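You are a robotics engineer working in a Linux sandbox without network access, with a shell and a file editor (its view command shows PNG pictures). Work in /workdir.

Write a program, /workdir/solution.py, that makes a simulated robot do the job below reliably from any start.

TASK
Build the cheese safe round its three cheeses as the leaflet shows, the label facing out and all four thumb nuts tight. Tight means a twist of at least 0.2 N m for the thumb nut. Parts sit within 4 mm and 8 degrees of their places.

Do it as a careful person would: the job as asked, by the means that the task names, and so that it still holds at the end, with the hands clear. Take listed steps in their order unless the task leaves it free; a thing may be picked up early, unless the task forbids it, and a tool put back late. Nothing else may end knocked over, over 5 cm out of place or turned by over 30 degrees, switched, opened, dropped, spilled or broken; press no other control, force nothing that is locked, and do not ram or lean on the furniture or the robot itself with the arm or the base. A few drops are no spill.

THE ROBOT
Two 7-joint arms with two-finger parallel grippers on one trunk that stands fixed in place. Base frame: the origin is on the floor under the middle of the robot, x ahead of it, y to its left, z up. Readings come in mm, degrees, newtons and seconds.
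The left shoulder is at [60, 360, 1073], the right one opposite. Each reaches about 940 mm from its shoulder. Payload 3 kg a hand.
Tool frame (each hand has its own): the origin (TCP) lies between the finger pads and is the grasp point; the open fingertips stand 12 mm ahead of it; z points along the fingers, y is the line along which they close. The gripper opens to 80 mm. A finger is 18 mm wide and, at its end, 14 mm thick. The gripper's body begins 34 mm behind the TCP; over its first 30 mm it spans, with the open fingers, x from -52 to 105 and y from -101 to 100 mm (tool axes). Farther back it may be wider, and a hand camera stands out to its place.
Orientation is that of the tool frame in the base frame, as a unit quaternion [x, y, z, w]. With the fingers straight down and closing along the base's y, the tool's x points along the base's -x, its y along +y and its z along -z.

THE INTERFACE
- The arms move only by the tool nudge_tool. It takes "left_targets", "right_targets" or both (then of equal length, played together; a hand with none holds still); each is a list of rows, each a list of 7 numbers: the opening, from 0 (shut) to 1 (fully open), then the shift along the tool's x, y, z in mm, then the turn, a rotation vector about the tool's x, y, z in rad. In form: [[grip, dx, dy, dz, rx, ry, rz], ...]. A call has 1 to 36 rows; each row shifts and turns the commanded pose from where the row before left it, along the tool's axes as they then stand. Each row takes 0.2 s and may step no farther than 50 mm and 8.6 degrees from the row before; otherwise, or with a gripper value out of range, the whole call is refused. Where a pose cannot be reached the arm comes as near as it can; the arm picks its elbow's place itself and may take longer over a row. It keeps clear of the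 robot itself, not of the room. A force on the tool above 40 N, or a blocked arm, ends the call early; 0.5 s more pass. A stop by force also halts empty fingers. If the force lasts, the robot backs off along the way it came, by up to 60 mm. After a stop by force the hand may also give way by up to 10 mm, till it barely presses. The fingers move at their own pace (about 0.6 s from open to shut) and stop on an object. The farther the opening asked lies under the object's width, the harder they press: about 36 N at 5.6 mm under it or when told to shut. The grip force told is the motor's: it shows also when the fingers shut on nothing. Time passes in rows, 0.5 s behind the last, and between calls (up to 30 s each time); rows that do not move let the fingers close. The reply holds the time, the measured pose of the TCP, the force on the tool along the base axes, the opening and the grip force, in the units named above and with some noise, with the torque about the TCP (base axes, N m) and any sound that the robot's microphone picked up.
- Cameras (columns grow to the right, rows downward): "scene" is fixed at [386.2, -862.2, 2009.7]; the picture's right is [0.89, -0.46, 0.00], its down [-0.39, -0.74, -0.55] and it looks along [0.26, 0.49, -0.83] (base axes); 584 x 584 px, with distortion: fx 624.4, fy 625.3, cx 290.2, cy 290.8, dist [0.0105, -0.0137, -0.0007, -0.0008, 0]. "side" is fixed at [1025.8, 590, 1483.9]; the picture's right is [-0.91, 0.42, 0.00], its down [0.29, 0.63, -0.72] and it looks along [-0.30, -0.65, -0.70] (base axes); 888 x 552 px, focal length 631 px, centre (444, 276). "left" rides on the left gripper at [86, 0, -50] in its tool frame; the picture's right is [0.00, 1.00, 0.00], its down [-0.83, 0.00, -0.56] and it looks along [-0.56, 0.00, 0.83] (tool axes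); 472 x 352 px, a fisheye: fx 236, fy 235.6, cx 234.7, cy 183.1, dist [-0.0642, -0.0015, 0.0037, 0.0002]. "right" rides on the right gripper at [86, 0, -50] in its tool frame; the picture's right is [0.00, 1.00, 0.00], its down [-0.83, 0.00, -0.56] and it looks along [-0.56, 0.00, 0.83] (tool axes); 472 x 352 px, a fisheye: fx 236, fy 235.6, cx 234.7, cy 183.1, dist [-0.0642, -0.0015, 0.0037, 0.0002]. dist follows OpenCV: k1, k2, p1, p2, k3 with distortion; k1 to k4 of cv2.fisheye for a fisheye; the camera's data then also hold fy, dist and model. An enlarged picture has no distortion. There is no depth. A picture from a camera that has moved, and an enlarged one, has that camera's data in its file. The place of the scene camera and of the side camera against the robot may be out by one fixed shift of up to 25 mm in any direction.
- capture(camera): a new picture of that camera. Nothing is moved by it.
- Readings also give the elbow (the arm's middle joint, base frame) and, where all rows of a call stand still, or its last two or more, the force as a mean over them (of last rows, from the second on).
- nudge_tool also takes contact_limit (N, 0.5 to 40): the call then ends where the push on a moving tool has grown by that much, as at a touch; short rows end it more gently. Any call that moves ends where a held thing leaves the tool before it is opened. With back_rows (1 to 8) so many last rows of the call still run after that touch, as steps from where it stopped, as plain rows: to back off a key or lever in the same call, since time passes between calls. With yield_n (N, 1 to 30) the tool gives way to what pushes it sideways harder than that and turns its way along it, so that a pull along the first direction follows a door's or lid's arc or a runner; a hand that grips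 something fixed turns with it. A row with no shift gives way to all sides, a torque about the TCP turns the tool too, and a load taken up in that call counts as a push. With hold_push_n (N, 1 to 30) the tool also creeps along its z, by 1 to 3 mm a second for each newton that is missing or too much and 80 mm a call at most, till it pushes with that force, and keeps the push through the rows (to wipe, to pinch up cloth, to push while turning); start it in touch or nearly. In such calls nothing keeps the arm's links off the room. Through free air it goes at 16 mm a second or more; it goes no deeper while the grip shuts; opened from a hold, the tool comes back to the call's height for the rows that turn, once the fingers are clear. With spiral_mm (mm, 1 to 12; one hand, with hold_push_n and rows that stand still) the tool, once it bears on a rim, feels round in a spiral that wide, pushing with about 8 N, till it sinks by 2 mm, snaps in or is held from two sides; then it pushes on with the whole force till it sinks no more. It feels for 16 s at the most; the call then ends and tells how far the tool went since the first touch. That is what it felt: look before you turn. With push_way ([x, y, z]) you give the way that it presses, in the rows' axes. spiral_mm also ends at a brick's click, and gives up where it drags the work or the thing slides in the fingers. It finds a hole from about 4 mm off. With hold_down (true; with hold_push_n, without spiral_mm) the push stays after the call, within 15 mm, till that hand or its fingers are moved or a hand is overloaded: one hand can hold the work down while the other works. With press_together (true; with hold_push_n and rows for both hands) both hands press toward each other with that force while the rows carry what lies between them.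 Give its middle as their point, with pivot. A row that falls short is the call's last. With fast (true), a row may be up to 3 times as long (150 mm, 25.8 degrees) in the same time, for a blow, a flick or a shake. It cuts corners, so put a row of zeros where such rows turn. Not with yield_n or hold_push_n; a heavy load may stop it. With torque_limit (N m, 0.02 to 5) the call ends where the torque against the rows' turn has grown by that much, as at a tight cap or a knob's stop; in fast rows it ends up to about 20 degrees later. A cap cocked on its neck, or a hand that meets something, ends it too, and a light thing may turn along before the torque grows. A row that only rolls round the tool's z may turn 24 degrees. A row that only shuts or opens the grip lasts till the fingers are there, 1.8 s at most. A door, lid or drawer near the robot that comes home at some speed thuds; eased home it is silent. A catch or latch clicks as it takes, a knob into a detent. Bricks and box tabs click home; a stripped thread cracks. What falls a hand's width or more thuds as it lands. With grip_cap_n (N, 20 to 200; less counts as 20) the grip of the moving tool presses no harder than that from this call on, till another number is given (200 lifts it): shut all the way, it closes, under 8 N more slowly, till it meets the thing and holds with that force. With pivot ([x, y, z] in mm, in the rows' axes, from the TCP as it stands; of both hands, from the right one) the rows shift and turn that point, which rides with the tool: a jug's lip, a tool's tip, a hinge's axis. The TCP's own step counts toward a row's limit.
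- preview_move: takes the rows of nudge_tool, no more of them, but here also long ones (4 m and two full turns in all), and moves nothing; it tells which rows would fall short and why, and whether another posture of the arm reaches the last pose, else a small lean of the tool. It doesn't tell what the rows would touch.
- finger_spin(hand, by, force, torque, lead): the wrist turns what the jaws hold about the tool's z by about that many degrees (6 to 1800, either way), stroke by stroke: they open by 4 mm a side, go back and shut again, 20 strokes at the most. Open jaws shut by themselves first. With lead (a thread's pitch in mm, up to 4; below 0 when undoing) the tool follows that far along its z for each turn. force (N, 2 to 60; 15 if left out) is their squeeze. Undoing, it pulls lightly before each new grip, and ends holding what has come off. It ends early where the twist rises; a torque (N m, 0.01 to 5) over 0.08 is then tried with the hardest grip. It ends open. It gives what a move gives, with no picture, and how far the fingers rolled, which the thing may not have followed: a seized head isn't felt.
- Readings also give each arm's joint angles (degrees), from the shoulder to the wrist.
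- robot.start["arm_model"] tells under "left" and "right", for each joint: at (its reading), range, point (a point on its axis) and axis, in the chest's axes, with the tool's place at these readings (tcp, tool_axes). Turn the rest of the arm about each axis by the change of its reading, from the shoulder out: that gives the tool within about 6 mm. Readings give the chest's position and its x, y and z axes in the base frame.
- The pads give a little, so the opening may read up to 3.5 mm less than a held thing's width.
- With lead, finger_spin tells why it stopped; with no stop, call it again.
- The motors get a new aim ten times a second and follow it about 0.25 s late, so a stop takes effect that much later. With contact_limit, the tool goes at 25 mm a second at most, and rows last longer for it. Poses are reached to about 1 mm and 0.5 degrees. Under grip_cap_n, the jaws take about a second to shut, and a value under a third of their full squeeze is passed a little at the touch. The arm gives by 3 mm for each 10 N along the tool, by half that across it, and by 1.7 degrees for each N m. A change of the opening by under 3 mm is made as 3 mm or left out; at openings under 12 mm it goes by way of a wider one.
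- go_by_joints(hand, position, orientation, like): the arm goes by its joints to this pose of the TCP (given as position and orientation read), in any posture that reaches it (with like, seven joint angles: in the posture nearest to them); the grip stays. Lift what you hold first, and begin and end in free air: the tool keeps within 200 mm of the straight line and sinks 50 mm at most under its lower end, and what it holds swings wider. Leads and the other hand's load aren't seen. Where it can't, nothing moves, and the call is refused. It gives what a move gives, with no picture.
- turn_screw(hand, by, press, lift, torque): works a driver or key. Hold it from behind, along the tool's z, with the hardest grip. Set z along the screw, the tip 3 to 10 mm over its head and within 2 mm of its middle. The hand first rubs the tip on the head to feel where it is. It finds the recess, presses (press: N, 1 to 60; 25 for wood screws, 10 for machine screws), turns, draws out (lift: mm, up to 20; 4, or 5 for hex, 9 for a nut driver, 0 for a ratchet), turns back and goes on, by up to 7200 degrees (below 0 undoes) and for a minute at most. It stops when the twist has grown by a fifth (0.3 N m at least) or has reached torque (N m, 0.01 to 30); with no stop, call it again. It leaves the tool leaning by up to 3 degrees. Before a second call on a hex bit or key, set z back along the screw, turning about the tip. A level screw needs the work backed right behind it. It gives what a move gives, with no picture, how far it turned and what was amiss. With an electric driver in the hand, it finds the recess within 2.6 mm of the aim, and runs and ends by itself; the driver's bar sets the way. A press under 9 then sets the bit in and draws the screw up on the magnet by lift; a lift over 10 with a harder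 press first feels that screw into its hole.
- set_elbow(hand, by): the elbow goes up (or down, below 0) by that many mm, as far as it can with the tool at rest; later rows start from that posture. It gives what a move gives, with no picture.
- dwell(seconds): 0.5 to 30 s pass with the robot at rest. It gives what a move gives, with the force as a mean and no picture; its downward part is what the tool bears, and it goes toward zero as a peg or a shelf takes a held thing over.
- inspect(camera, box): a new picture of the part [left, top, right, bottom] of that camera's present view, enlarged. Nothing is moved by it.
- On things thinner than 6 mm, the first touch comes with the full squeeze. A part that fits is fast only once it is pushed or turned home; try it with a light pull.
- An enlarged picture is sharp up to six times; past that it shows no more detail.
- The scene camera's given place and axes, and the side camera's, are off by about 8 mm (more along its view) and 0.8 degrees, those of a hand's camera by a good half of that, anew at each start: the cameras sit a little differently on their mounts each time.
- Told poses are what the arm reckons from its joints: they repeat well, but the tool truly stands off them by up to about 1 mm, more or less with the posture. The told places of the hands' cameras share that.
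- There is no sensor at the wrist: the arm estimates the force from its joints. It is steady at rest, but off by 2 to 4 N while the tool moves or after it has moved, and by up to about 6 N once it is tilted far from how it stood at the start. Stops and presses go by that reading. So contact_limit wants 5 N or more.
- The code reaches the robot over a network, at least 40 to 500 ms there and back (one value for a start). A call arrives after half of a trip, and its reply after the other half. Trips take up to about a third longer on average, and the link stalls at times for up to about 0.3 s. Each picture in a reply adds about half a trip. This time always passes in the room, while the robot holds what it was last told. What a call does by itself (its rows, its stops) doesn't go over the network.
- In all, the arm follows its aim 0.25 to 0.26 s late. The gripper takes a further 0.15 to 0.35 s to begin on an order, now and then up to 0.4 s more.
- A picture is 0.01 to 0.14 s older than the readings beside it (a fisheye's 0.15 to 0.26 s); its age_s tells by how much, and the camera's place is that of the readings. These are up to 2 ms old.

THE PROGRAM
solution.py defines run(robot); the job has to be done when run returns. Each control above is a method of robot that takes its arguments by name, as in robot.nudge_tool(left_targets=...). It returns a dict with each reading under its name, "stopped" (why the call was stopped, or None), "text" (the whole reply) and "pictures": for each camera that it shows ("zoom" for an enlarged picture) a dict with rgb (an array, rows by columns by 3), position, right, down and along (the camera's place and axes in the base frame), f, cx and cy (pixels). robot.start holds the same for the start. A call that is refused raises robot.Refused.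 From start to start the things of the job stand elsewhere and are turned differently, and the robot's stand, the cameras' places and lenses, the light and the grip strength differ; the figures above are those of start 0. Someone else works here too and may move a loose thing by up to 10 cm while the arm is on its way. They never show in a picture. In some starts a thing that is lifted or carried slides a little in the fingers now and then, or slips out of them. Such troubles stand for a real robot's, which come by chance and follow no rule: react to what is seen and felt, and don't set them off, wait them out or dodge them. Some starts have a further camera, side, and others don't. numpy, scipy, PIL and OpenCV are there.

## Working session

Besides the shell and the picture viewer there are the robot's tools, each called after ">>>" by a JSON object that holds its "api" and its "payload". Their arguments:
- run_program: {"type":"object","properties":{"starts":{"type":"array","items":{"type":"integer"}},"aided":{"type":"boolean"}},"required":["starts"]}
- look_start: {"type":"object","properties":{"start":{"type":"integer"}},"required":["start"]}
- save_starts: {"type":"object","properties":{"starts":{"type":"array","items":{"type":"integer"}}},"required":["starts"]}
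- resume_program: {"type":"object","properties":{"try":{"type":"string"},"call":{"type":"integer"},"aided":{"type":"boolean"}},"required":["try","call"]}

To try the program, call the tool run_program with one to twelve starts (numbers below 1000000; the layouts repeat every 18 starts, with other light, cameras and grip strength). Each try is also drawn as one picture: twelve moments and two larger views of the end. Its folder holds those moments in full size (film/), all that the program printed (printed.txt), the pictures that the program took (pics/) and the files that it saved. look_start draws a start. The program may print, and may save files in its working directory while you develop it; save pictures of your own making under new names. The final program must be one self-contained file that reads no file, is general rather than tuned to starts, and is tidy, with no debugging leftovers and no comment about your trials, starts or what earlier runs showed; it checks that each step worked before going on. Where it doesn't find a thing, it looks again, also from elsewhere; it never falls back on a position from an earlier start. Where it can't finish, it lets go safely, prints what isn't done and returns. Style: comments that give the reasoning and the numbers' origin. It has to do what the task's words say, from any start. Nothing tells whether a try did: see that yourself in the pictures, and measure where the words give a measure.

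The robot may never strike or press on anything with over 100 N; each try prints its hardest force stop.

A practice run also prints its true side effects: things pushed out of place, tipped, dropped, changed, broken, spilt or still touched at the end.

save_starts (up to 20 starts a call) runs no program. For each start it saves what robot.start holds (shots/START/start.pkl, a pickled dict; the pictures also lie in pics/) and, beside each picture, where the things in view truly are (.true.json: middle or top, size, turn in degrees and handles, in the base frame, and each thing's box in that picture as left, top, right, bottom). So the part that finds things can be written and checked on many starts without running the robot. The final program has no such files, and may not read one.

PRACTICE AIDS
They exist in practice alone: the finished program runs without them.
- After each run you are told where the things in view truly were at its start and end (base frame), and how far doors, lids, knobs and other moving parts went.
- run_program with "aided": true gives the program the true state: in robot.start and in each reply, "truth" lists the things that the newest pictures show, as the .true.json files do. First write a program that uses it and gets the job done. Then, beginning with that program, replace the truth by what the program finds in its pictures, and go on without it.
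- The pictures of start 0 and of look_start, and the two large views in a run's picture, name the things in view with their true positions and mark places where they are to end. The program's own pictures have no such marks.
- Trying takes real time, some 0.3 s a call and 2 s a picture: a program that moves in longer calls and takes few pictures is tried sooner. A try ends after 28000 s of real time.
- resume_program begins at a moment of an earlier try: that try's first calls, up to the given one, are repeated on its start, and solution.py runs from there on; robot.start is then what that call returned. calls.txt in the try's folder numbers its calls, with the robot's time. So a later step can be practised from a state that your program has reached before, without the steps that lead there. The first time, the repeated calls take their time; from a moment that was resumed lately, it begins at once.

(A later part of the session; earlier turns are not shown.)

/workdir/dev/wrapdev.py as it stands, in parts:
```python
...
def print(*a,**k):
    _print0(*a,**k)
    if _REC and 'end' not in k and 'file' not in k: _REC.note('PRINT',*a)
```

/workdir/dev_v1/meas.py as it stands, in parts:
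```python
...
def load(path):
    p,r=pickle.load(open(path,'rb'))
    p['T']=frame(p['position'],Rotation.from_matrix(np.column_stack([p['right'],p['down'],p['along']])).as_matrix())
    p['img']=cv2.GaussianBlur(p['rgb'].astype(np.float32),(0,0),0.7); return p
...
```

```bash
cd /workdir; dev/lg 017_start30 12 13 190 | grep -v "make_out wide" | cut -c1-190 | head -120
```

```text
[1944 3797] ===== 12 long panel
[1945 3804] play r27 [ 629.9 -540.4 1018.6 180. -0.11 0.23] w38.9 g0.0 F[-1.9 0.9 -0.5] 
[1947 3808] play l2 [ 639.2 470.2 1020.3 179.66 -0.46 -0. ] w38.9 g0.2 F[ 2.5 -1.4 -1.5] 
[1950 3815] play l8 [676. 214.1 892.7 182.14 -45.03 -0.23] w18.9 g0.1 F[ 2.7 -2.7 -0.8] r2 [ 630. -540.6 1019.5 180. -0.23 -0.23] w38.9 g0.1 F[-2.5 1.3 -0.4] 
[1951 3815] fit long panel sup 0.75 d [ 5.22 5.21 -0.09 0.03 -0.02 2.01] at [788.98 223.25 747.98 4.49 0.04]
[1952 3817] play l1 [691.6 215.6 884.3 184.46 -45.07 -0.01] w18.9 g0.0 F[ 4. -2.6 -0.9] 
[1953 3820] play l8 [714.4 217.2 860.5 184.31 -45.07 -0.07] w18.9 g0.0 F[ 3.4 -2.6 -1.5] CL7 
[1954 3821] play l1 [714.4 217. 860.6 184.38 -45.07 0.08] w6.4 g25.7 F[ 3. -3.1 -1.5] 
[1955 3824] play l8 [714.6 217.7 892.6 184.46 -45.07 -0.01] w6.4 g26.1 F[ 3.7 -4. -2.3] CL10 
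[1957 3832] play l32 [681. -25.6 862.6 90.08 -45. -0.23] w6.4 g26.0 F[ 1.3 -0.6 -2.6] 
[1958 3834] play r9 [ 656.8 -209.5 939.9 205.18 -0.05 -0.22] w18.9 g0.1 F[-0.1 -0.4 -1.7] 
[1960 3838] play r10 [ 681.1 -146. 910.7 270.16 -0.08 0.08] w18.9 g0.1 F[-2.9 0.2 2.4] 
[1961 3838] fit long panel sup 0.72 d [-4.64 -0.25 1.47 -0.01 0.14 0.03] at [681.36 -95.67 751.36 -89.72 0.24]
[1962 3840] play r1 [ 681.4 -141.3 891.1 270.65 -0.08 0.08] w18.9 g0.0 F[-0.5 1.9 0.4] 
[1963 3843] play r6 [ 681. -141. 865.9 270.16 -0.16 0. ] w18.9 g0.1 F[-2.7 0.2 -1. ] CL7 
[1964 3844] play r1 [ 681.1 -140.9 866.1 270.16 -0.16 0. ] w6.4 g25.7 F[-2.6 0.3 -1. ] 
[1965 3846] play l1 [681.4 -25.1 863.1 90.08 -45. -0.23] w19.4 g0.1 F[ 1.5 -1.2 -2. ] 
[1966 3847] play l2 [680.8 6.8 894.7 90.19 -44.97 -0.19] w19.4 g0.1 F[ 2.3 -1.6 -1.8] 
[1968 3851] stopped nudge_tool stopped in row 9 (right hand): the held thing left the tool; the commanded pose is now the measured one
[1968 3851] play r28 [ 763.1 -252.7 885.3 270.16 -0.08 0.24] w0.0 g20.3 F[-2.4 0.4 0.7] l14 [654.9 313.6 976.4 149.36 -15.39 0.07] w19.4 g0.1 F[ 2.4 -1.6 -2. ] 
[1968 3851] PRINT Starting the step again: stopped in row 9 (right hand): the held thing left the tool; the commanded pose is now the measured one.
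[1969 3852] play l2 [655. 313.3 976.6 149.36 -15.39 0.07] w19.4 g0.2 F[ 2.2 -1.8 -2. ] r2 [ 762.9 -252.9 885.5 270.16 -0.08 0.24] w0.0 g20.3 F[-2.5 -0.1 0.9] 
[1970 3854] play r1 [ 762.9 -252.9 885.5 270.16 -0.08 0.24] w18.9 g0.0 F[-2.5 -0.1 0.9] 
[1971 3855] play r2 [ 762.8 -253.2 930.7 270.16 -0.08 0.24] w18.9 g0.0 F[-1.6 1.2 -0.4] 
[1973 3858] play r10 [ 808.3 -227.3 1009.7 337.16 -0.05 0.22] w80.1 g0.0 F[-0.9 -1.2 -0.2] l6 [ 639.8 470.1 1019.3 180.11 0.23 0.11] w19.4 g0.1 F[ 2.6 -1.9 -3.3] 
[1975 3863] play r14 [ 737.2 -249.7 1010.2 237.23 0.21 0.15] w80.1 g0.1 F[-1.4 0.1 -2.4] 
[1977 3867] play r14 [ 726.2 -173.4 1009.4 137.29 -0. 0. ] w80.1 g0.0 F[-1.5 1.5 0.2] 
[1979 3874] play r4 [ 763.3 -117.5 915. 140.95 0.11 0.04] w80.1 g0.0 F[-2.4 -0.4 0.1] 
[1981 3879] play r16 [ 778.6 -193.2 915.5 240.93 0.2 -0.12] w80.1 g0.1 F[-2.2 0.6 -0.8] 
[1983 3884] play r16 [ 820.7 -172.4 894.6 340.89 -0.15 0.21] w80.1 g0.1 F[-2.3 -0.3 -0.6] 
[1984 3884] make_out close long panel sup 0.68 middle [ 802.42 -148.85 743.43] yaw 90 tilt 90 up [-0. 1. 0.]
[1985 3894] play r14 [662.8 1.1 799.6 240. -0.04 0.16] w38.5 g0.1 F[-1.6 0.5 0.4] 
[1986 3894] fit nut sup 0.93 d [ 2.08 1.13 0.12 0. -0. -0. ] at [663.9 2.05 739.99 0. 0. ]
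[1987 3896] play r1 [664.1 2.2 775.8 240. 0.02 0.26] w38.5 g0.1 F[-1.4 0.7 0.6] 
[1988 3898] play r6 [663.7 1.8 754.2 240. -0.04 0.16] w38.5 g0.1 F[-0.7 -1. -0.3] CL7 
[1989 3900] play r1 [664. 1.7 754.5 240. 0.14 -0.21] w24.2 g26.0 F[-2.1 -0.8 -1.8] 
[1990 3901] play r1 [664.3 2. 768.9 240.1 0.24 -0.27] w24.2 g26.0 F[-2.3 0. -3. ] 
[1992 3905] play r13 [ 618.8 -105.3 782.2 240. 0.04 -0.16] w24.2 g25.4 F[-1.1 0.8 -1. ] 
[1993 3905] hold nut sup 0.79 d(tool) [ 0. -0.05 -0.19 0. -0. 0. ] at [-0.29 -0.05 14.32 0. -0.14 0. ]
[1994 3907] play r1 [ 620.1 -105.3 767.1 240. -0.03 0.41] w24.2 g26.4 F[-2.1 1.2 -1.8] 
[1995 3909] STOP
[1995 3909] play r4 [ 619.8 -105.4 762.5 240. 0.04 -0.16] w24.2 g25.8 F[-3.5 0.7 1.5] CL7 
[1996 3910] play r1 [ 619.9 -105.4 762.6 240. 0.04 -0.16] w38.3 g0.0 F[-3.4 0.6 1.6] 
[1997 3912] play r3 [ 619.2 -105.2 807.2 239.84 -0.02 -0.26] w38.3 g0.1 F[-2.7 1.1 -0.1] 
[1998 3912] fit nut sup 0.97 d [-0.19 0.74 0.14 -0. 0. -0. ] at [ 620.64 -105.38 748. -120. 0. ]
[1999 3917] play r17 [ 748. -149.3 778.7 360.46 -0. 0. ] w60.3 g0.0 F[-1.2 1.3 -0.9] 
[2000 3919] play r4 [ 748.2 -148.3 764.6 360.34 0.11 -0. ] w60.3 g0.1 F[-2.9 -0.1 1.4] CL7 
[2001 3922] STOP
[2001 3922] play r18 [ 747.9 -148.1 758.7 360.34 -0. 0. ] w60.3 g0.1 F[-1.6 0.6 -0.7] CL7 
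[2003 3934] play r45 [790.4 -81.7 758.8 189.87 -0.58 -0.06] w60.5 g1.0 F[ 2. -3.3 10.6] {'hold_push_n': 10} 
[2004 3935] play r2 [787.2 -81.6 791.4 189.87 0.01 0.11] w60.3 g0.0 F[-2.7 1.3 0.6] 
[2005 3936] play l2 [ 639.5 470.3 1019.5 180.11 0.23 0.11] w19.4 g0.0 F[ 1.6 -2.1 -2.7] r2 [787.1 -81.4 791. 189.87 -0.1 0.12] w60.3 g0.1 F[-1.7 2.3 1.1] 
[2006 3939] play r7 [ 695.2 -63.2 1009.8 146.9 -0.36 0.01] w80.1 g0.0 F[-2.1 1.2 0.9] 
[2008 3943] play r14 [ 716.9 -135.1 1009.3 247. 0.03 -0.16] w80.1 g0.1 F[-3.8 0.9 -2.3] 
[2010 3948] play r14 [ 785.6 -101.3 1008.8 346.45 -0.34 -0.04] w80.1 g0.1 F[-3.6 1.2 -1.1] 
[2012 3954] play r4 [ 794.8 -113.8 893.8 345.86 0.07 0.36] w80.1 g0.1 F[-3.8 0.8 -0.4] 
[2014 3958] play r14 [ 725.8 -146. 895.3 245.6 -0.03 0.16] w80.1 g0.0 F[-2.6 0.1 -0.3] 
[2016 3963] play r14 [704.2 -72.6 895.1 145.56 -0. 0. ] w80.1 g0.0 F[-2.8 0. -0.5] 
[2017 3963] make_out close long panel sup 0.61 middle [ 746.4 -100.95 742.93] yaw 114 tilt 90 up [ 0. 1. -0.]
[2018 3996] play r7 [ 549. -210.3 1039.8 137.8 0.02 0.26] w80.1 g0.1 F[-1.6 0.4 -1. ] 
[2020 4001] play r14 [ 558.6 -285.8 1039.6 237.64 0.1 -0.06] w80.1 g0.1 F[-0.7 1.2 0. ] 
[2022 4005] play r14 [ 632.7 -261.9 1039.8 337.4 0.25 -0.07] w80.1 g0.1 F[-1.6 1.9 -0.5] 
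[2023 4005] make_out close long panel sup 0.26 middle [ 588.5 -241.62 750.45] yaw 88 tilt 90 up [-0. 1. -0.]
[2024 4028] play r10 [613.9 -9.9 800.7 270. -0.32 0.16] w38.5 g0.1 F[-1.8 1.8 -0.1] 
[2025 4028] fit nut sup 0.99 d [ 1.78 1.3 0.11 0. -0. -0. ] at [615.77 -8.71 740.09 -0. 0. ]
[2026 4030] play r1 [615.5 -8. 775.5 270.08 0.16 -0. ] w38.5 g0.1 F[-1.4 -0.4 -0.1] 
[2027 4032] play r6 [616.3 -9.1 756. 270.08 0.16 -0. ] w38.5 g0.1 F[-3.1 0.2 0.2] CL7 
[2028 4034] play r1 [616.3 -9. 756.2 270.08 0.16 -0. ] w24.0 g25.9 F[-2.8 0.2 0.3] 
[2029 4035] play r1 [615.6 -9.2 770.4 270.16 0.16 -0. ] w24.0 g26.0 F[-1.1 -0.4 -2.8] 
[2031 4041] play r20 [ 799.4 -259.9 774.8 209.66 0.3 -0.2 ] w24.0 g26.5 F[-2.2 0. -0.3] 
[2032 4041] hold nut sup 1.00 d(tool) [ 0. -0.06 -0.46 0. -0. -0. ] at [-0.34 -0.06 15.65 0. -0.16 -0. ]
[2033 4043] play r1 [ 799.5 -260.9 760.1 209.66 0.19 -0.17] w24.0 g26.1 F[-1.7 0.6 0.1] 
[2034 4044] play r4 [ 799.7 -259.9 755.6 210.27 0.19 -0.17] w24.0 g25.8 F[-1.9 -2. 1.5] CL7 
[2035 4046] play r1 [ 799.7 -259.8 754.9 210.27 0.19 -0.17] w38.1 g0.0 F[-0.8 0.5 0. ] 
[2036 4048] play r3 [ 799.4 -260.4 799.6 210.27 0.19 -0.17] w38.1 g0.1 F[-2.2 0.1 -0.5] 
[2037 4048] fit nut sup 0.91 d [-0.15 0.21 0.12 -0. 0. 0. ] at [ 800.24 -260.1 740.12 -150. 0. ]
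[2038 4051] play r5 [ 696.9 -122.6 777.4 204.37 -0.18 0.27] w60.1 g0.0 F[-2.9 -1.5 -1.9] 
[2039 4052] play r4 [ 696.7 -124.1 764.2 204.37 0.09 -0.14] w60.1 g0.1 F[-0.4 0.6 0.1] CL7 
[2040 4055] STOP
[2040 4055] play r18 [ 697.1 -124.2 758.7 204.37 0.11 -0.02] w60.1 g0.1 F[-1.5 0.9 1.3] CL7 
[2041 4061] play r24 [613.2 -52.2 758.5 254.15 -0.32 -0.04] w59.8 g0.1 F[-2.6 -0.6 10.6] {'hold_push_n': 10} 
[2042 4063] play r2 [612.2 -53.9 792.9 254.31 -0.16 -0.02] w60.1 g0.0 F[-3.6 0.5 -0.1] 
[2043 4064] play l2 [ 639.7 470.1 1019.6 180.11 0.23 0.11] w19.4 g0.0 F[ 3.1 -2.6 -3.6] r2 [612.3 -53.7 793. 254.31 -0.16 -0.02] w60.1 g0.1 F[-3.5 1.5 0.4] 
[2044 4065] play l2 [ 639.7 470.1 1019.6 180.11 0.23 0.11] w19.4 g0.1 F[ 2.9 -2.7 -3.4] 
[2046 4074] play l12 [ 580.8 -18.7 1010.5 202.73 -0.52 0.34] w79.6 g0.0 F[ 2.3 -1. -3.3] r18 [ 630.5 -539.2 1020.1 180. -0.23 0.11] w60.1 g0.0 F[-1.4 1.2 -0.7] 
[2048 4079] play l14 [ 616.6 49.7 1010.9 102.34 -0.32 0.03] w79.6 g0.0 F[ 2.5 -2.2 -2. ] 
[2050 4084] play l14 [ 677.7 3.1 1010.1 2.52 0.12 0.34] w79.6 g0.0 F[ 0.8 -2.3 -4. ] 
[2052 4094] play r14 [587.6 14.1 893.7 156.82 -0.05 0.22] w80.1 g0.1 F[ 0.4 1.5 -1.3] l24 [ 639.6 469.9 1020.8 180.34 -0. -0.34] w79.6 g0.0 F[ 2.9 -1.9 -2.5] 
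[2054 4099] play r14 [622.3 -55.1 894.9 256.6 -0. 0. ] w80.1 g0.0 F[-1.1 0.7 -1.6] 
[2056 4103] play r14 [685. -9.4 894.3 356.45 0. -0.11] w80.1 g0.0 F[-5. 1.3 0. ] 
[2057 4103] make_out close long panel sup 0.68 middle [636.03 -5.82 743.55] yaw 156 tilt 90 up [0. 1. 0.]
[2057 4103] EXC Traceback (most recent call last):
[2057 4103] PRINT 
[2058 4112] play l2 [ 639.7 469.6 1020.8 180.23 -0. -0.34] w79.6 g0.1 F[ 1.8 -1.3 -2.3] r2 [684.9 -9.4 894.5 356.33 0. -0.11] w80.1 g0.1 F[-5. 1.1 0. ] 
[2059 4113] play l2 [ 640. 469.8 1019.6 179.66 0.23 0.12] w79.6 g0.0 F[ 1.5 -0.5 -3.1] 
[2060 4119] play r24 [ 629.5 -539.9 1019.3 180. -0.23 -0.23] w80.1 g0.0 F[-1.1 0.3 -1. ] 
```

```bash
cd /workdir; dev/lg 017_start36 1 4 190 | cut -c1-190 | head -130
```

```text
[19 24] ===== 1 clear the roof out of the way
[20 46] play r6 [ 831.8 -441.1 836.8 259.2 -0.23 -0.1 ] w29.0 g0.0 F[-0.6 0.7 -0.3] l10 [ 639.2 469.7 1020.4 180.23 -0.11 -0.11] w80.0 g0.2 F[ 2.6 0.1 -1.2] 
[21 46] fit roof sup 0.94 d [ 0.16 0.74 -0.13 0.03 0.1 -0.06] at [ 832.2 -441.01 739.75 -101.12 0.11]
[22 48] play r2 [ 832.8 -440.8 791.5 258.55 -0.09 0.07] w29.0 g0.0 F[0.5 1.8 0. ] 
[23 50] play r6 [ 832.7 -441.1 766.5 259.13 -0.09 0.07] w29.0 g0.1 F[-0.1 1.6 -0.1] CL7 
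[24 52] play r1 [ 832.5 -441.1 766.4 259.13 -0.09 0.07] w16.0 g41.4 F[-0.1 1.7 0. ] 
[25 53] play r1 [ 832. -441. 781.2 259.13 -0.18 0.15] w16.0 g40.7 F[ 0.1 2.1 -4.6] 
[26 54] play r1 [ 831.5 -440.8 795.5 259.13 -0.16 -0.02] w16.0 g40.6 F[ 0.9 1.4 -4.6] 
[26 54] INJECT roof right 7 21
[27 58] play r10 [ 751.9 -601.2 786.3 244.58 -0.2 0.54] w32.2 g0.0 F[ 2.1 3.9 -1.4] 
[28 60] play r1 [ 751.7 -600.8 785.6 244.84 -0.11 0.47] w15.5 g41.0 F[ 1.1 2.5 -0.1] 
[28 60] PRINT Starting the step again: the held thing left the tool (injected).
[29 61] play l2 [ 639.2 469.5 1020.1 180.11 -0.11 -0.11] w80.0 g0.0 F[ 0.8 -0.7 0.4] r2 [ 751.7 -600.8 785.7 244.84 -0.11 0.47] w15.5 g41.5 F[ 1. 2.7 -0.1] 
[30 63] play r1 [ 752.3 -601.1 801.8 244.84 -0.23 0.28] w15.5 g41.1 F[ 0.1 1.1 -3.5] 
[31 66] stopped nudge_tool stopped in row 11 (right hand): the force on the tool passed its limit at 40 N (the readings are from after th
[31 66] play r12 [ 690.5 -684.7 788.8 187.11 0.01 0.11] w0.0 g31.2 F[ 0.1 1.5 -1.3] 
[31 66] PRINT Starting the step again: stopped in row 11 (right hand): the force on the tool passed its limit at 40 N (the readings are from after the stop); the commanded pose is now the me
[32 68] play l2 [ 639.1 469.6 1020.1 180.11 -0.11 -0.11] w80.0 g0.0 F[ 1.3 -0.3 -2.3] r2 [ 690.4 -684.6 787.9 187.22 -0.1 0.24] w0.0 g31.0 F[ 0.7 0.9 -0.7] 
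[33 69] play r1 [ 690.4 -684.6 787.9 187.22 0.01 0.23] w29.0 g0.0 F[ 0.6 0.9 -0.7] 
[34 71] play r3 [ 690.4 -684.7 858.5 187.22 -0.1 0.24] w29.0 g0.2 F[ 0.5 1.4 -1.4] 
[35 74] play r13 [ 683.7 -635.3 1010.1 97.29 0.07 -0.25] w79.5 g0.1 F[-0.7 -0.1 -1.6] 
[37 79] play r14 [ 642.3 -700.5 1009.1 197.95 -0. 0. ] w79.5 g0.1 F[2.4 2.1 0. ] 
[39 83] play r14 [ 714.4 -729.4 1010.2 297.48 -0.06 0.1 ] w79.5 g0.1 F[-0.4 0.6 -0.8] 
[40 83] make_out wide roof sup 0.90 middle [ 741.04 -674.59 756.67] yaw 11 tilt 0 up [0. 0. 1.]
[41 88] play r4 [ 759.7 -715.3 893.9 300.1 0.16 -0.04] w79.5 g0.0 F[-0.5 0.7 -1.5] 
[43 92] play r14 [ 694.2 -691.7 895.3 200.04 0.25 0.07] w79.5 g0.1 F[ 1.7 1.4 -1.2] 
[45 97] play r14 [ 731.8 -624.8 895.2 100.23 0.06 -0.25] w79.5 g0.0 F[ 0.3 0.3 -2.8] 
[46 97] make_out close roof sup 0.93 middle [ 740.79 -674.44 756.62] yaw 11 tilt 0 up [0. 0. 1.]
[47 103] play r13 [ 740.7 -674.5 836.8 190.78 -0.14 -0.22] w29.0 g0.0 F[ 1.9 2.4 -0.2] 
[48 103] fit roof sup 0.88 d [ 0.17 0.35 0.36 -0.01 0.1 -0.02] at [ 740.72 -674.79 739.98 -169.28 0.1 ]
[49 105] play r2 [ 741.1 -674.5 790.4 190.67 -0.14 -0.22] w29.0 g0.1 F[1.3 1.9 0. ] 
[50 107] play r6 [ 740.5 -674.9 766.5 190.67 -0.14 -0.22] w29.0 g0.0 F[0.3 1.6 0.7] CL7 
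[51 108] play r1 [ 740.7 -674.9 766.7 190.67 -0.12 -0.1 ] w16.0 g40.9 F[0.6 2.3 0.2] 
[52 110] play r1 [ 740.5 -675. 782.3 190.78 -0.12 -0.1 ] w16.0 g41.5 F[-0.7 1.5 -4. ] 
[53 111] play r1 [ 740. -675.1 796.4 190.78 -0.12 -0.1 ] w16.0 g41.3 F[-0.6 1.9 -5.4] 
[54 113] play r6 [ 679.7 -690.3 786.7 180.11 -0.11 0.23] w16.0 g41.1 F[ 0.1 1.5 -5.6] 
[55 113] hold roof sup 0.99 d(tool) [-0.14 -0.07 -0.17 0.11 0.26 0.26] at [-0. -0.12 26.54 0.11 0.28 0.26]
[56 115] play r1 [ 680. -689.7 771.9 180.12 -0.23 0.23] w16.0 g41.2 F[ 0.9 2.1 -4.7] 
[57 116] play r4 [ 679.7 -690. 766.7 180.11 -0.23 0. ] w16.0 g41.0 F[-0.3 2.4 -0.5] CL7 
[58 118] play r1 [ 679.8 -690.1 766. 180.11 -0.23 0. ] w29.0 g0.0 F[ 0.1 1.9 -0.6] 
[59 119] play r3 [ 679.5 -689.8 835.9 180.23 -0.34 0. ] w29.0 g0.1 F[ 0.8 1.7 -1.2] 
[60 119] fit roof sup 0.87 d [ 0.45 -0.2 -0.44 -0.01 0.04 -0.04] at [ 679.55 -689.8 739.56 179.96 0.04]
[60 119] ===== 2 bring the base within reach
[60 119] ===== 3 rack
[61 122] play r5 [ 600.7 -528.6 835.6 177.94 -0.12 0.11] w21.0 g0.0 F[ 1.3 1.6 -0.9] 
[62 122] fit rack sup 0.95 d [ 1. 0.61 0.27 0.01 0.05 -0.03] at [ 616.3 -448.46 739.88 -92.46 0.05]
[63 124] play r2 [ 601.5 -530.6 785.6 177.36 -0. 0.11] w21.0 g0.0 F[-0.1 1.7 -1.8] 
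[64 126] play r6 [ 601.7 -529.8 765.1 177.48 -0. 0.11] w21.0 g0.1 F[ 1.5 1.2 -0.3] CL7 
[65 128] play r1 [ 601.6 -529.8 765.1 177.48 -0. 0.11] w7.4 g40.9 F[1.4 1.1 0. ] 
[66 129] play r1 [ 601. -530.2 779.3 177.36 0.11 0.12] w7.4 g41.1 F[-1.2 1.8 -0.8] 
[66 129] INJECT rack right 13 27
[67 133] play r16 [ 790.6 -319.1 807.7 179.43 0. -0.23] w23.4 g0.1 F[ 1.7 2.4 -1.2] 
[68 135] play r1 [ 790.6 -319.3 807.7 179.43 0. -0.23] w0.0 g30.1 F[ 1.7 2.4 -1.3] 
[68 135] PRINT Starting the step again: the held thing left the tool (injected).
[69 136] play l2 [ 639.3 469.4 1020.1 180.11 -0.11 -0.11] w80.0 g0.0 F[ 0.9 0.3 -1.2] r2 [ 790.6 -319.3 807.7 179.43 0. -0.23] w0.0 g29.0 F[ 1.7 2.3 -1.4] 
[70 138] play r1 [ 790.6 -319.3 807.7 179.43 0. -0.23] w21.0 g0.0 F[ 1.7 2.3 -1.4] 
[71 139] play r3 [ 790.5 -320. 877.8 179.43 0. -0.23] w21.0 g0.0 F[-0.9 1.3 -2.7] 
[72 142] play r7 [ 767.2 -201.2 1009.7 134.46 -0.11 -0.04] w79.5 g0.1 F[ 0.3 0.2 -1.4] 
[74 146] play r14 [ 774.1 -278.4 1010. 234.62 0.21 0.15] w79.5 g0.1 F[-1. 4.4 -1.3] 
[76 150] play r14 [ 826.4 -262. 1009.8 334.46 -0.09 -0.14] w79.5 g0.0 F[ 0.6 2.2 -2.4] 
[77 150] make_out wide rack sup 0.00 middle [ 797.62 -278.37 754. ] yaw 88 tilt 0 up [0. 0. 1.]
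[77 150] make_out wide rack sup 0.48 middle [ 796.76 -265.95 773.55] yaw -95 tilt 0 up [ 0. -0. 1.]
[78 168] play r4 [ 841.2 -289.1 923. 332.46 -0.05 0.22] w79.5 g0.0 F[ 1.2 1.4 -1.2] 
[80 172] play r14 [ 765.3 -305.6 903.7 232.21 0.05 0.1 ] w79.5 g0.0 F[ 0.7 1.3 -0.3] 
[82 177] play r16 [ 763.3 -228.7 904. 132.1 0.31 0.14] w79.5 g0.0 F[-1.2 1.5 -2.5] 
[83 177] make_out close rack sup 0.48 middle [ 794.77 -272.3 919.99] yaw -100 tilt 0 up [-0. -0. 1.]
[83 177] make_out wide rack sup 0.37 middle [ 802.08 -203.26 773.55] yaw 86 tilt 0 up [ 0. -0. 1.]
[83 177] make_out wide rack sup 0.20 middle [ 751.09 -267.6 919.95] yaw 111 tilt 0 up [0. 0. 1.]
[83 177] make_out wide rack sup 0.00 middle [ 842.62 -281.37 754. ] yaw 76 tilt 0 up [0. 0. 1.]
[83 177] make_out wide rack sup 0.19 middle [ 837.14 -269.71 920.04] yaw 89 tilt 0 up [-0. -0. 1.]
[83 177] make_out wide rack sup 0.20 middle [ 751.87 -263.27 920.18] yaw 111 tilt 0 up [ 0. -0. 1.]
[83 177] make_out wide rack sup 0.19 middle [ 845.09 -187.23 919.99] yaw 97 tilt 0 up [-0. -0. 1.]
[83 177] make_out wide rack sup 0.20 middle [ 759.35 -207.1 920.02] yaw 115 tilt 0 up [-0. -0. 1.]
[83 177] make_out wide rack sup 0.34 middle [ 794.24 -349.75 754.39] yaw 86 tilt 0 up [ 0. -0. 1.]
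[83 177] make_out wide rack sup 0.31 middle [ 809.12 -337.06 767.34] yaw 86 tilt 0 up [-0. -0. 1.]
[83 177] make_out wide rack sup 0.22 middle [ 713.09 -151.82 919.89] yaw 111 tilt 0 up [0. 0. 1.]
[83 177] make_out wide rack sup 0.20 middle [ 756.24 -198.51 919.9 ] yaw 117 tilt 0 up [ 0. -0. 1.]
[83 177] make_out wide rack sup 0.13 middle [ 858.12 -259.28 919.82] yaw 57 tilt 0 up [0. 0. 1.]
[83 177] make_out wide rack sup 0.19 middle [ 766.55 -187.33 898.11] yaw 117 tilt 0 up [0. 0. 1.]
[83 177] make_out wide rack sup 0.22 middle [ 751.34 -336.72 920.22] yaw 85 tilt 0 up [-0. -0. 1.]
[84 210] play l8 [ 590.3 249.8 1080.3 180.23 -0.11 -0.11] w80.0 g0.1 F[ 0. -0.5 -1.1] r8 [ 610.1 -259.5 1079.7 180.11 -0. -0. ] w79.5 g0.1 F[ 0.1 2.1 -1.1] 
[87 214] play l9 [ 659. -19.8 1019.2 180.11 -0.11 -0.11] w80.0 g0.0 F[ 1.2 -0.9 -1.5] r11 [ 739.4 -330.2 1009.8 109.95 0.16 -0.03] w79.5 g0.0 F[ 1.1 3.1 -0.9] 
[90 219] play l14 [ 720. 89.4 1009.2 89.84 -0. 0.16] w80.0 g0.0 F[ 2.1 -0.7 -0.7] r11 [ 680. -480. 1010.1 180. -0.23 0.11] w79.5 g0.0 F[ 1.6 1. -0.7] 
[93 224] play l8 [ 721.1 329.5 1009.6 109.7 -0.29 0.22] w80.0 g0.0 F[ 1.8 -0.1 -0.6] r14 [ 760. -330.3 1010.2 269.68 0.24 -0.08] w79.5 g0.0 F[-0.5 1.8 -0.8] 
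[95 224] make_out wide rack sup 0.46 middle [ 798.14 -255.82 774.24] yaw 88 tilt 14 up [ 0.25 -0.01 0.97]
[96 234] play r9 [ 835.9 -279.2 944.5 333.07 0.03 -0.11] w79.5 g0.1 F[0.2 0.8 0.2] l10 [ 639.9 469.7 1020.7 180.23 0.23 0.11] w80.0 g0.1 F[ 1.9 -1.2 -1.3] 
[98 238] play r14 [ 768.2 -295.6 903.5 233.23 -0.1 0.05] w79.5 g0.0 F[ 3.9 2.3 -2.1] 
[100 243] play r15 [ 763.8 -219. 944. 133.08 0.16 0.2 ] w79.5 g0.0 F[ 1.9 -0.1 -3.1] 
[101 243] make_out close rack sup 0.33 middle [ 797.68 -259.67 919.93] yaw 89 tilt 0 up [ 0. -0. 1.]
[101 243] make_out wide rack sup 0.46 middle [ 796.32 -280.44 774.24] yaw 89 tilt 17 up [ 0.29 -0.02 0.96]
[102 256] play r3 [ 763.7 -242.7 904.3 131.33 0.16 0.2 ] w79.5 g0.0 F[ 0.6 2.9 -1.5] 
[104 261] play r16 [ 765.1 -319.9 905.3 231.03 0.05 -0.15] w79.5 g0.0 F[-0.3 2.3 -0.9] 
[106 265] play r14 [ 840.2 -304.2 904.3 331.18 -0.03 0.11] w79.5 g0.0 F[-0.7 0.7 -1.9] 
[107 265] make_out close rack sup 0.45 middle [ 799.3 -290.04 920.1 ] yaw 76 tilt 0 up [ 0. -0. 1.]
[107 265] make_out wide rack sup 0.54 middle [ 798.01 -257.94 773.58] yaw -95 tilt 0 up [-0. -0. 1.]
[108 277] play r3 [ 835.7 -281.6 944.3 332.71 0.2 0.17] w79.5 g0.1 F[ 0.9 1.4 -1.5] 
[110 281] play r14 [ 768.3 -298. 903.2 232.98 -0.15 -0.05] w79.5 g0.1 F[-0.2 2.2 -1.6] 
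[112 286] play r16 [ 763.6 -221.1 923.5 132.97 -0.26 0.01] w79.5 g0.1 F[ 0.4 -0.1 -0.5] 
[113 286] make_out close rack sup 0.41 middle [ 796.51 -255.17 919.94] yaw -90 tilt 0 up [ 0. -0. 1.]
[114 292] play r3 [ 767.2 -201.7 1010.6 134.1 -0.09 0.21] w79.5 g0.0 F[-0.9 2.1 -1.3] 
[116 296] play r14 [ 774.7 -278. 1009.8 234.67 -0. 0. ] w79.5 g0.0 F[ 1.8 1.7 -2.3] 
[118 301] play r14 [ 825.3 -262. 1010.5 334.59 0.05 -0.22] w79.5 g0.0 F[ 0. 2.1 -1.5] 
[119 301] make_out wide rack sup 0.40 middle [ 794.48 -273.4 778.77] yaw 90 tilt 20 up [0.34 0.02 0.94]
[119 301] make_out wide rack sup 0.42 middle [ 797.6 -266.8 773.71] yaw -96 tilt 0 up [ 0. -0. 1.]
[120 313] play r4 [ 838.4 -289.5 923.1 332.12 -0.17 0.19] w79.5 g0.0 F[ 0.1 1.4 -3.2] 
[122 317] play r14 [ 767.3 -306.3 903.5 232.21 -0.26 -0. ] w79.5 g0.1 F[-0.8 1.8 -0.9] 
[124 322] play r16 [ 764.2 -229.8 903.7 131.99 -0. 0. ] w79.5 g0.0 F[-0.9 2.5 0.2] 
[125 322] make_out close rack sup 0.41 middle [ 792.83 -275.06 920.09] yaw -98 tilt 0 up [0. 0. 1.]
[125 322] make_out wide rack sup 0.00 middle [ 755.62 -284.37 754. ] yaw 116 tilt 0 up [0. 0. 1.]
[125 322] make_out wide rack sup 0.37 middle [ 802.13 -205.48 773.59] yaw 86 tilt 0 up [0. 0. 1.]
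[125 322] make_out wide rack sup 0.19 middle [ 843.8 -269.46 920.13] yaw 89 tilt 0 up [0. 0. 1.]
[125 322] make_out wide rack sup 0.22 middle [ 757.21 -196.83 920.17] yaw 107 tilt 0 up [0. 0. 1.]
[125 322] make_out wide rack sup 0.00 middle [ 845.62 -281.37 754. ] yaw 60 tilt 0 up [0. 0. 1.]
[125 322] make_out wide rack sup 0.21 middle [ 749.69 -264.29 920.03] yaw 110 tilt 0 up [-0. 0. 1.]
[125 322] make_out wide rack sup 0.17 middle [ 847.35 -186.9 919.96] yaw 99 tilt 0 up [0. 0. 1.]
[125 322] make_out wide rack sup 0.34 middle [ 794.74 -342.51 754.39] yaw 86 tilt 0 up [ 0. -0. 1.]
[125 322] make_out wide rack sup 0.23 middle [ 711.78 -145.77 920.09] yaw 109 tilt 0 up [0. 0. 1.]
[125 322] make_out wide rack sup 0.13 middle [ 845.47 -261.46 920.22] yaw 66 tilt 0 up [0. 0. 1.]
[125 322] make_out wide rack sup 0.22 middle [ 764.94 -318.25 763.24] yaw 87 tilt 8 up [0.13 0.02 0.99]
[126 356] play l7 [ 581.7 289.3 1079.2 199.92 -0.23 0.04] w80.0 g0.1 F[ 1.7 0.5 -1.1] r11 [ 601.7 -220.3 1080.4 200.17 0.02 0.11] w79.5 g0.1 F[ 1.2 2.2 -1.5] 
[129 360] play l9 [ 651.7 20.9 1019.1 199.92 -0.23 0.04] w80.0 g0.1 F[ 0.9 -1.1 -1.2] r11 [ 732. -290. 1009.3 130.2 0.1 0.05] w79.5 g0.0 F[0.4 2.5 0.3] 
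[132 365] play l14 [ 711.8 130.1 1009.6 110.11 -0.07 0.09] w80.0 g0.1 F[ 2.2 0.5 -1.3] r11 [ 672. -439.2 1010.2 199.92 -0.23 0.04] w79.5 g0.0 F[ 1.1 1.8 -1.8] 
[135 370] play l8 [ 712.3 369.6 1010.9 129.69 0.05 -0.1 ] w80.0 g0.0 F[ 1.5 -0.2 -0.7] r14 [ 752. -290.8 1010.1 289.95 -0.09 -0.07] w79.5 g0.2 F[-0.4 1.1 -1.8] 
[137 370] make_out wide rack sup 0.36 middle [ 799.42 -281.85 778.24] yaw 86 tilt 21 up [0.35 0.02 0.94]
[137 370] make_out wide rack sup 0.35 middle [ 790.34 -278.79 780.19] yaw 95 tilt 21 up [0.36 0.02 0.93]
[137 370] make_out wide rack sup 0.51 middle [ 796.92 -272.27 773.51] yaw -95 tilt 0 up [-0. 0. 1.]
[138 387] play r7 [ 840.8 -295.6 903. 331.87 -0.19 -0.17] w79.5 g0.1 F[0.6 1.8 0.4] l8 [ 639.9 470.1 1020.4 179.89 0. -0.11] w80.0 g0.1 F[ 2.2 -0.8 -0.7] 
[140 392] play r14 [ 765.8 -311. 903.5 231.44 -0.1 0.05] w79.5 g0.1 F[-0.5 1.8 -0.6] 
[142 396] play r16 [ 763.3 -235.4 902.9 131.69 -0. 0. ] w79.5 g0.0 F[-0.1 1.8 1.6] 
[143 396] make_out close rack sup 0.44 middle [ 796.25 -283.9 920.02] yaw -102 tilt 0 up [-0. -0. 1.]
```

```bash
cd /workdir; for r in runs/01[2-7]_start*; do n=$(basename $r); [ -f $r/log.txt ] || continue; awk -v n=$n '/=====/{st=$0} /held thing left the tool;|isn.t where it was|has left the fingers/ && /PRINT/{print n, substr(st,index(st,"=====")+6,18), "|", substr($0,index($0,"PRINT")+6,100)}' $r/log.txt; done | sed 's/Starting the step again: //; s/the commanded.*//' | head -70
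```

```text
012_start1 13 short panel | the base isn't where it was.
012_start1 13 short panel | the base isn't where it was.
012_start1 13 short panel | the base isn't where it was.
012_start1 13 short panel | the base isn't where it was.
012_start1 13 short panel | the base isn't where it was.
012_start1 13 short panel | the base isn't where it was.
014_start18 6 ashed cheese | stopped in row 4 (right hand): the held thing left the tool; 
014_start18 9 post 2 | stopped in row 5 (left hand): the held thing left the tool; 
014_start19 19 nut 3 | stopped in row 13 (right hand): the held thing left the tool; 
014_start20 1 clear the roof o | stopped in row 6 (right hand): the held thing left the tool; 
014_start20 17 nut 1 | stopped in row 4 (right hand): the held thing left the tool; 
014_start20 17 nut 1 | stopped in row 11 (right hand): the held thing left the tool; 
016_start18 5 goat cheese | stopped in row 11 (right hand): the held thing left the tool; 
016_start18 5 goat cheese | stopped in row 4 (right hand): the held thing left the tool; 
016_start18 7 washed cheese | stopped in row 14 (right hand): the held thing left the tool; 
016_start18 8 post 1 | stopped in row 15 (right hand): the held thing left the tool; 
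016_start18 9 post 2 | stopped in row 2 (right hand): the held thing left the tool; 
016_start18 10 post 3 | stopped in row 29 (right hand): the held thing left the tool; 
016_start18 13 short panel | stopped in row 11 (left hand): the held thing left the tool; 
016_start18 14 short panel | stopped in row 15 (right hand): the held thing left the tool; 
016_start20 3 rack | the rack isn't where it was.
016_start20 3 rack | stopped in row 8 (right hand): the held thing left the tool; 
016_start20 11 post 4 | stopped in row 24 (right hand): the held thing left the tool; 
016_start20 18 nut 2 | stopped in row 6 (right hand): the held thing left the tool; 
016_start25 5 goat cheese | stopped in row 7 (right hand): the held thing left the tool; 
017_start28 1 clear the roof o | the roof isn't where it was.
017_start29 11 post 4 | stopped in row 6 (left hand): the held thing left the tool; 
017_start30 7 washed cheese | stopped in row 15 (right hand): the held thing left the tool; 
017_start30 7 washed cheese | the washed cheese isn't where it was.
017_start30 7 washed cheese | stopped in row 2 (right hand): the held thing left the tool; 
017_start30 12 long panel | stopped in row 9 (right hand): the held thing left the tool; 
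017_start31 11 post 4 | stopped in row 21 (left hand): the held thing left the tool; 
017_start31 12 long panel | stopped in row 21 (right hand): the held thing left the tool; 
017_start32 1 clear the roof o | stopped in row 8 (right hand): the held thing left the tool; 
017_start32 7 washed cheese | stopped in row 7 (right hand): the held thing left the tool; 
017_start32 8 post 1 | stopped in row 4 (right hand): the held thing left the tool; 
017_start32 11 post 4 | stopped in row 13 (right hand): the held thing left the tool; 
017_start32 11 post 4 | the post has left the fingers.
017_start33 1 clear the roof o | the roof isn't where it was.
017_start34 8 post 1 | stopped in row 2 (right hand): the held thing left the tool; 
017_start34 8 post 1 | the post has left the fingers.
```

```bash
cd /workdir; ls shots | head -30; python3 - <<'E'
import json,glob,numpy as np
for s in range(18):
    fs=glob.glob(f'shots/{s}/**/*scene*.true.json',recursive=True)
    if not fs: continue
    d=json.load(open(fs[0]))
    if s==0: print(str(d)[:600])
E
cat dev/fake.py
```

```text
0
1
10
11
12
13
14
15
16
17
2
3
4
5
6
7
8
9
{'time_s': 0.0, 'things': [{'name': 'cheese safe base', 'centre': [801.0, -130.0, 823.0], 'size': [236.0, 186.0, 166.0], 'yaw': -88.0, 'tilt': 0, 'foot_top_z': [740.0, 906.0], 'box': [249, 214, 365, 350]}, {'name': 'grooved post', 'centre': [770.0, 196.0, 805.0], 'size': [26.0, 26.0, 130.0], 'yaw': -58.0, 'tilt': 0, 'foot_top_z': [740.0, 870.0], 'box': [226, 170, 243, 211]}, {'name': 'grooved post', 'centre': [627.0, 131.0, 805.0], 'size': [26.0, 26.0, 130.0], 'yaw': 57.0, 'tilt': 0, 'foot_top_z': [740.0, 870.0], 'box': [184, 209, 203, 251]}, {'name': 'grooved post', 'centre': [747.0, 125.0, 8
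#!/usr/bin/env python3
"""Kinematic smoke test of solution.py (dev build): blank pictures, fits pretend to succeed."""
import sys,os,pickle,copy,json,glob,time
import numpy as np
from scipy.spatial.transform import Rotation as R
S=int(sys.argv[1]); os.makedirs('/tmp/fake_start%d'%S,exist_ok=True); os.chdir('/tmp/fake_start%d'%S); S%=18
G={'__name__':'sol'}; 
import types; M=types.ModuleType('sol'); sys.modules['sol']=M; G=M.__dict__
exec(compile(open('/workdir/solution.py').read(),'solution.py','exec'),G)
exec(open('/workdir/dev/devtools.py').read(),G)
globals().update({k:v for k,v in G.items() if k not in('print','__name__')})
exec(open('/workdir/dev/ik.py').read())
class Fake:
    class Refused(Exception): pass
    def __init__(s):
        s.start=pickle.load(open(f'/workdir/shots/{S}/start.pkl','rb')); s.t=0
        s.P={h:frame(s.start[h+'_position'],R.from_quat(s.start[h+'_orientation']).as_matrix()) for h in('left','right')}
        s.mount={h:inverse(s.P[h])@told_pose(s.start['pictures'][h]) for h in s.P}
        s.w={h:80. for h in s.P}; s.g={h:0 for h in s.P}; s.n=0; s.pics=0
        s.ik={h:IK(s.start['arm_model'][h]) for h in s.P}; s.q={h:s.ik[h].solve(np.radians(s.start[h+'_joint angles']),s.P[h])[0] for h in s.P}
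    def rep(s,**k):
        r=dict(clock=s.t,stopped=None,text='',pictures={},truth=[dict(name=n,centre=[740,-100,750],yaw=s.n*40,foot_top_z=[740,760]) for n in ('thumb nut','grooved post','goat cheese','ashed cheese','washed cheese','short gauze panel','labelled gauze panel')])
        for h,P in s.P.items():
            r.update({h+'_position':list(P[:3,3]),h+'_orientation':list(R.from_matrix(P[:3,:3]).as_quat()),h+'_gripper_width':s.w[h],h+'_grip_force':s.g[h],h+'_contact_force':[0,0,0],h+'_moment':[0,0,.01*s.g[h]],h+'_joint angles':list(np.degrees(s.q[h]))})
        r.update(k); return r
    def nudge_tool(s,left_targets=None,right_targets=None,**o):
        for h,rows in(('left',left_targets),('right',right_targets)):
            if not rows: continue
            assert 1<=len(rows)<=36
            for r in rows:
                assert 0<=r[0]<=1 and np.linalg.norm(r[1:4])<=50 and np.degrees(np.linalg.norm(r[4:]))<=(24 if not any(r[1:6]) else 8.6),r
                s.P[h]=s.P[h]@from_step(np.array(r[1:]))
                if any(r[1:]):
                    s.q[h],e=s.ik[h].solve(s.q[h],s.P[h]); q=np.degrees(s.q[h]); JS.append((h,*q))
                    if (e>2e-3 or q[5]<6) and s.n!=WARN[0]: WARN[0]=s.n; print('  !! joints',h,'miss' if e>2e-3 else 'wrist',q.round().astype(int).tolist(),getattr(B[0],h).stance(s.P[h]).round().astype(int).tolist(),getattr(getattr(B[0],h).held,'kind',''))
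                if watch(h,s.P[h],r,o): s.w[h]=0; s.g[h]=0; return s.rep(stopped='the held thing left the tool')
            w=80*rows[-1][0]; s.w[h]=w; s.g[h]=0
            if WIDTH[h] is not None:
                if w<WIDTH[h]: s.w[h]=WIDTH[h]; s.g[h]=30
                elif 'nut' not in str(getattr(B[0],h).grip and getattr(B[0],h).grip.width==25 and 'nut'): WIDTH[h]=None
            a=getattr(B[0],h)
            if a.spare_reach(s.P[h][:3,3],s.P[h][:3,2])<0: print('  !! out of reach',h,a.stance(s.P[h]))
        s.t+=.2*len(left_targets or right_targets)+.8; s.n+=1
        return s.rep()
    def pic(s,h):
        p=dict(s.start['pictures'][h]); E=s.P[h]@s.mount[h]
        p.update(position=E[:3,3],right=E[:3,0],down=E[:3,1],along=E[:3,2]); s.t+=.5; s.pics+=1
        return p
    def capture(s,camera): return s.rep(pictures={camera:s.pic(camera)})
    def inspect(s,camera,box): return s.rep(pictures={'zoom':s.pic(camera)})
    def go_by_joints(s,hand,position,orientation,like): s.P[hand]=frame(position,R.from_quat(orientation).as_matrix()); s.q[hand]=s.ik[hand].solve(np.radians(like),s.P[hand],it=99)[0]; return s.rep()
    def preview_move(s,left_targets=None,right_targets=None):
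        h='left' if left_targets else 'right'; P,q=s.P[h],s.q[h]; rows=left_targets or right_targets; assert 1<=len(rows)<=36
        for r in rows:
            for k in range(3):
                q,e=s.ik[h].solve(q,P@from_step(np.array(r[1:])*(k+1)/3))
            P=P@from_step(np.array(r[1:]))
            if e>2e-3: print('  !! preview short',h); return {h+' hand would fall short':'x','pictures':{}}
        return {'pictures':{}}
    def dwell(s,seconds): s.t+=seconds; return s.rep()
    def finger_spin(s,hand,by,**k):
        s.P[hand]=s.P[hand]@shift(z=k.get('lead',0)*by/360); s.t+=30; return s.rep(**{'fingers rolled':100})
JS=[]; WARN=[0]; STAT={}; RNG=np.random.default_rng(int(sys.argv[1])); A=dict(a.split('=') for a in sys.argv if '=' in a); FELL=set()
def fake_search(s,part):
    others=[p for p in s.in_room() if p is not part]; k=part.kind
    if part in FELL:
        FELL.discard(part)
        for i in range(500):
            shape=TOPPLED.get(k,SHAPES[k]); att=turn('x',RNG.choice([90,-90]) if k in TOPPLED else RNG.choice([180,90]) if k=='nut' else 103 if k=='ashed cheese' else RNG.choice([180,90]) if 'cheese' in k else 0)
            yaw=yaw_of(part.pose)+RNG.normal()*25 if k in PANELS else RNG.uniform(0,360)
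            g=Part(k,placed(*(part.middle[:2]+RNG.normal(size=2)*(40+i)),TABLE,yaw)@shape.resting(att),shape=shape)
            if g.middle[0]>590 and clearance(shift(0,0,3000),0,s.cloud([part]))>0 and nearest_box(apply(inverse(g.pose),s.cloud([part])),np.array([[g.shape.low,g.shape.high]]),9)>3: break
        part.pose,part.shape=g.pose,shape
    elif k not in PANELS:
        t=tilt_of(part.pose); up=part.pose[:3,2]
        if t<(11 if k=='post' else 45): part.shape=SHAPES[k]; att=np.eye(4)
        else: att=turn('z',np.degrees(np.arctan2(up[1],up[0])))@turn('y',90 if t<112 or k=='post' else 180)
        part.pose=shift(*part.middle[:2],ground_at(part.middle,others))@part.shape.resting(att)
    else: part.pose=shift(z=TABLE+3-part.middle[2])@part.pose
    print('\n  search',k,part.middle.round(),'yaw %.0f tilt %.0f'%(yaw_of(part.pose),tilt_of(part.pose)),'t',round(s.robot._r.t))
Bench.search=fake_search
def watch(h,P,r,o):
    b=B[0]; a=getattr(b,h)
    if not b.parts or np.linalg.norm(r[1:4])<6 or o: return
    if a.held and a.held.kind.split()[-1] in A.get('drop','').split(',') and WIDTH[h] and RNG.random()<float(A.get('p',.02)):
        WIDTH[h]=None; FELL.add(a.held); return True
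    if a.held:
        low=apply(P@a.held.pose,a.held.shape.hull)[:,2].min()-TABLE; t=STAT.setdefault(a.held.kind.split()[-1],np.zeros(3)); t+=np.linalg.norm(r[1:4])*np.array([1,low>40,low>100])
    if 'clear' in sys.argv and not(a.squeeze>2 and not a.held):
        c=clearance(P,a.width,b.cloud(),a.held); t=table_clearance(P,a.width,a.held)
        if min(c,t)<2.5: print('  !! close',h,a.held and a.held.kind,round(c,1),round(t,1),a.stance(P).round(),min(b.in_room(),key=lambda p:clearance(P,a.width,apply(p.pose,p.shape.skin),a.held)).kind)
    if a.spare_reach(P[:3,3],P[:3,2])<2 or abs(a.twist(P))>152: print('  !! reach/twist',h,a.stance(P).round(),a.twist(P))
if 'like' in A: G['ELBOW_LEFT']=eval(A['like'])
WIDTH={'left':None,'right':None}; B=[None]
_c0=Bench.close_on
def close_on(s,arm,part,grip): WIDTH[arm.name]=grip.width; return _c0(s,arm,part,grip)
Bench.close_on=close_on
f0=G['fit']
def fit_(views,freedoms,*a,**k):
    b={p:p.pose for p in freedoms}
    if 'real' in sys.argv: f0(views,freedoms,*a,**k)
    for p in b: p.pose=b[p]
    return {p:1. for p in b}
EndFace.measured_pose=lambda s:s.pose; EndFace.moved_since=lambda s,e:0; G['label_side']=lambda v,p:-1
G['fit']=fit_; G['fit_held']=lambda *a:1.
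def survey(s):
    B[0]=s; s.parts=[p for p in truth_parts(S) if p.kind in SHAPES]
    for p in s.parts:
        if p.kind in('base','roof','rack') : p.pose=nearest_turn(p.pose,-90,180)
        if 'cheese' in p.kind: goat=p; p.pose=placed(*p.place,-90)
    nuts=s.all_of('nut')
    while len(s.all_of('nut'))<4:
        q=np.r_[RNG.uniform((630,-20),(730,80)),TABLE]
        if np.linalg.norm((s.cloud()-q)[:,:2],axis=1).min()>RNG.uniform(25,50): s.parts.append(Part('nut',shift(*q)))
    ch=s.all_of(*CHEESES); d=ch[0].place-ch[1].place
    s.parts.append(Part('slate',placed(*np.mean([c.place[:2] for c in ch],0),TABLE,np.degrees(np.arctan2(d[1],d[0])))))
    s.parts+=[Part('stand',p.pose@shift(z=-8)) for p in s.all_of(*PANELS)]
    for a in s.arms: a.camera.table_tone=np.array([0,0,5.])
Builder.survey=survey
r=Fake(); t=time.time(); G['run'](r); print('\nsim',r.t,'moves',r.n,'pics',r.pics,'cpu',time.time()-t)
for h in('left','right'):
    J_=np.array([j[1:] for j in JS if j[0]==h]); print('RANGE',h,J_.min(0).round().astype(int).tolist(),J_.max(0).round().astype(int).tolist())
print({k:v.round().tolist() for k,v in STAT.items()})
print(''.join(l.split('PRINT')[0][-700:] for l in open('log.txt').read().split('EXC')[1:]))
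```

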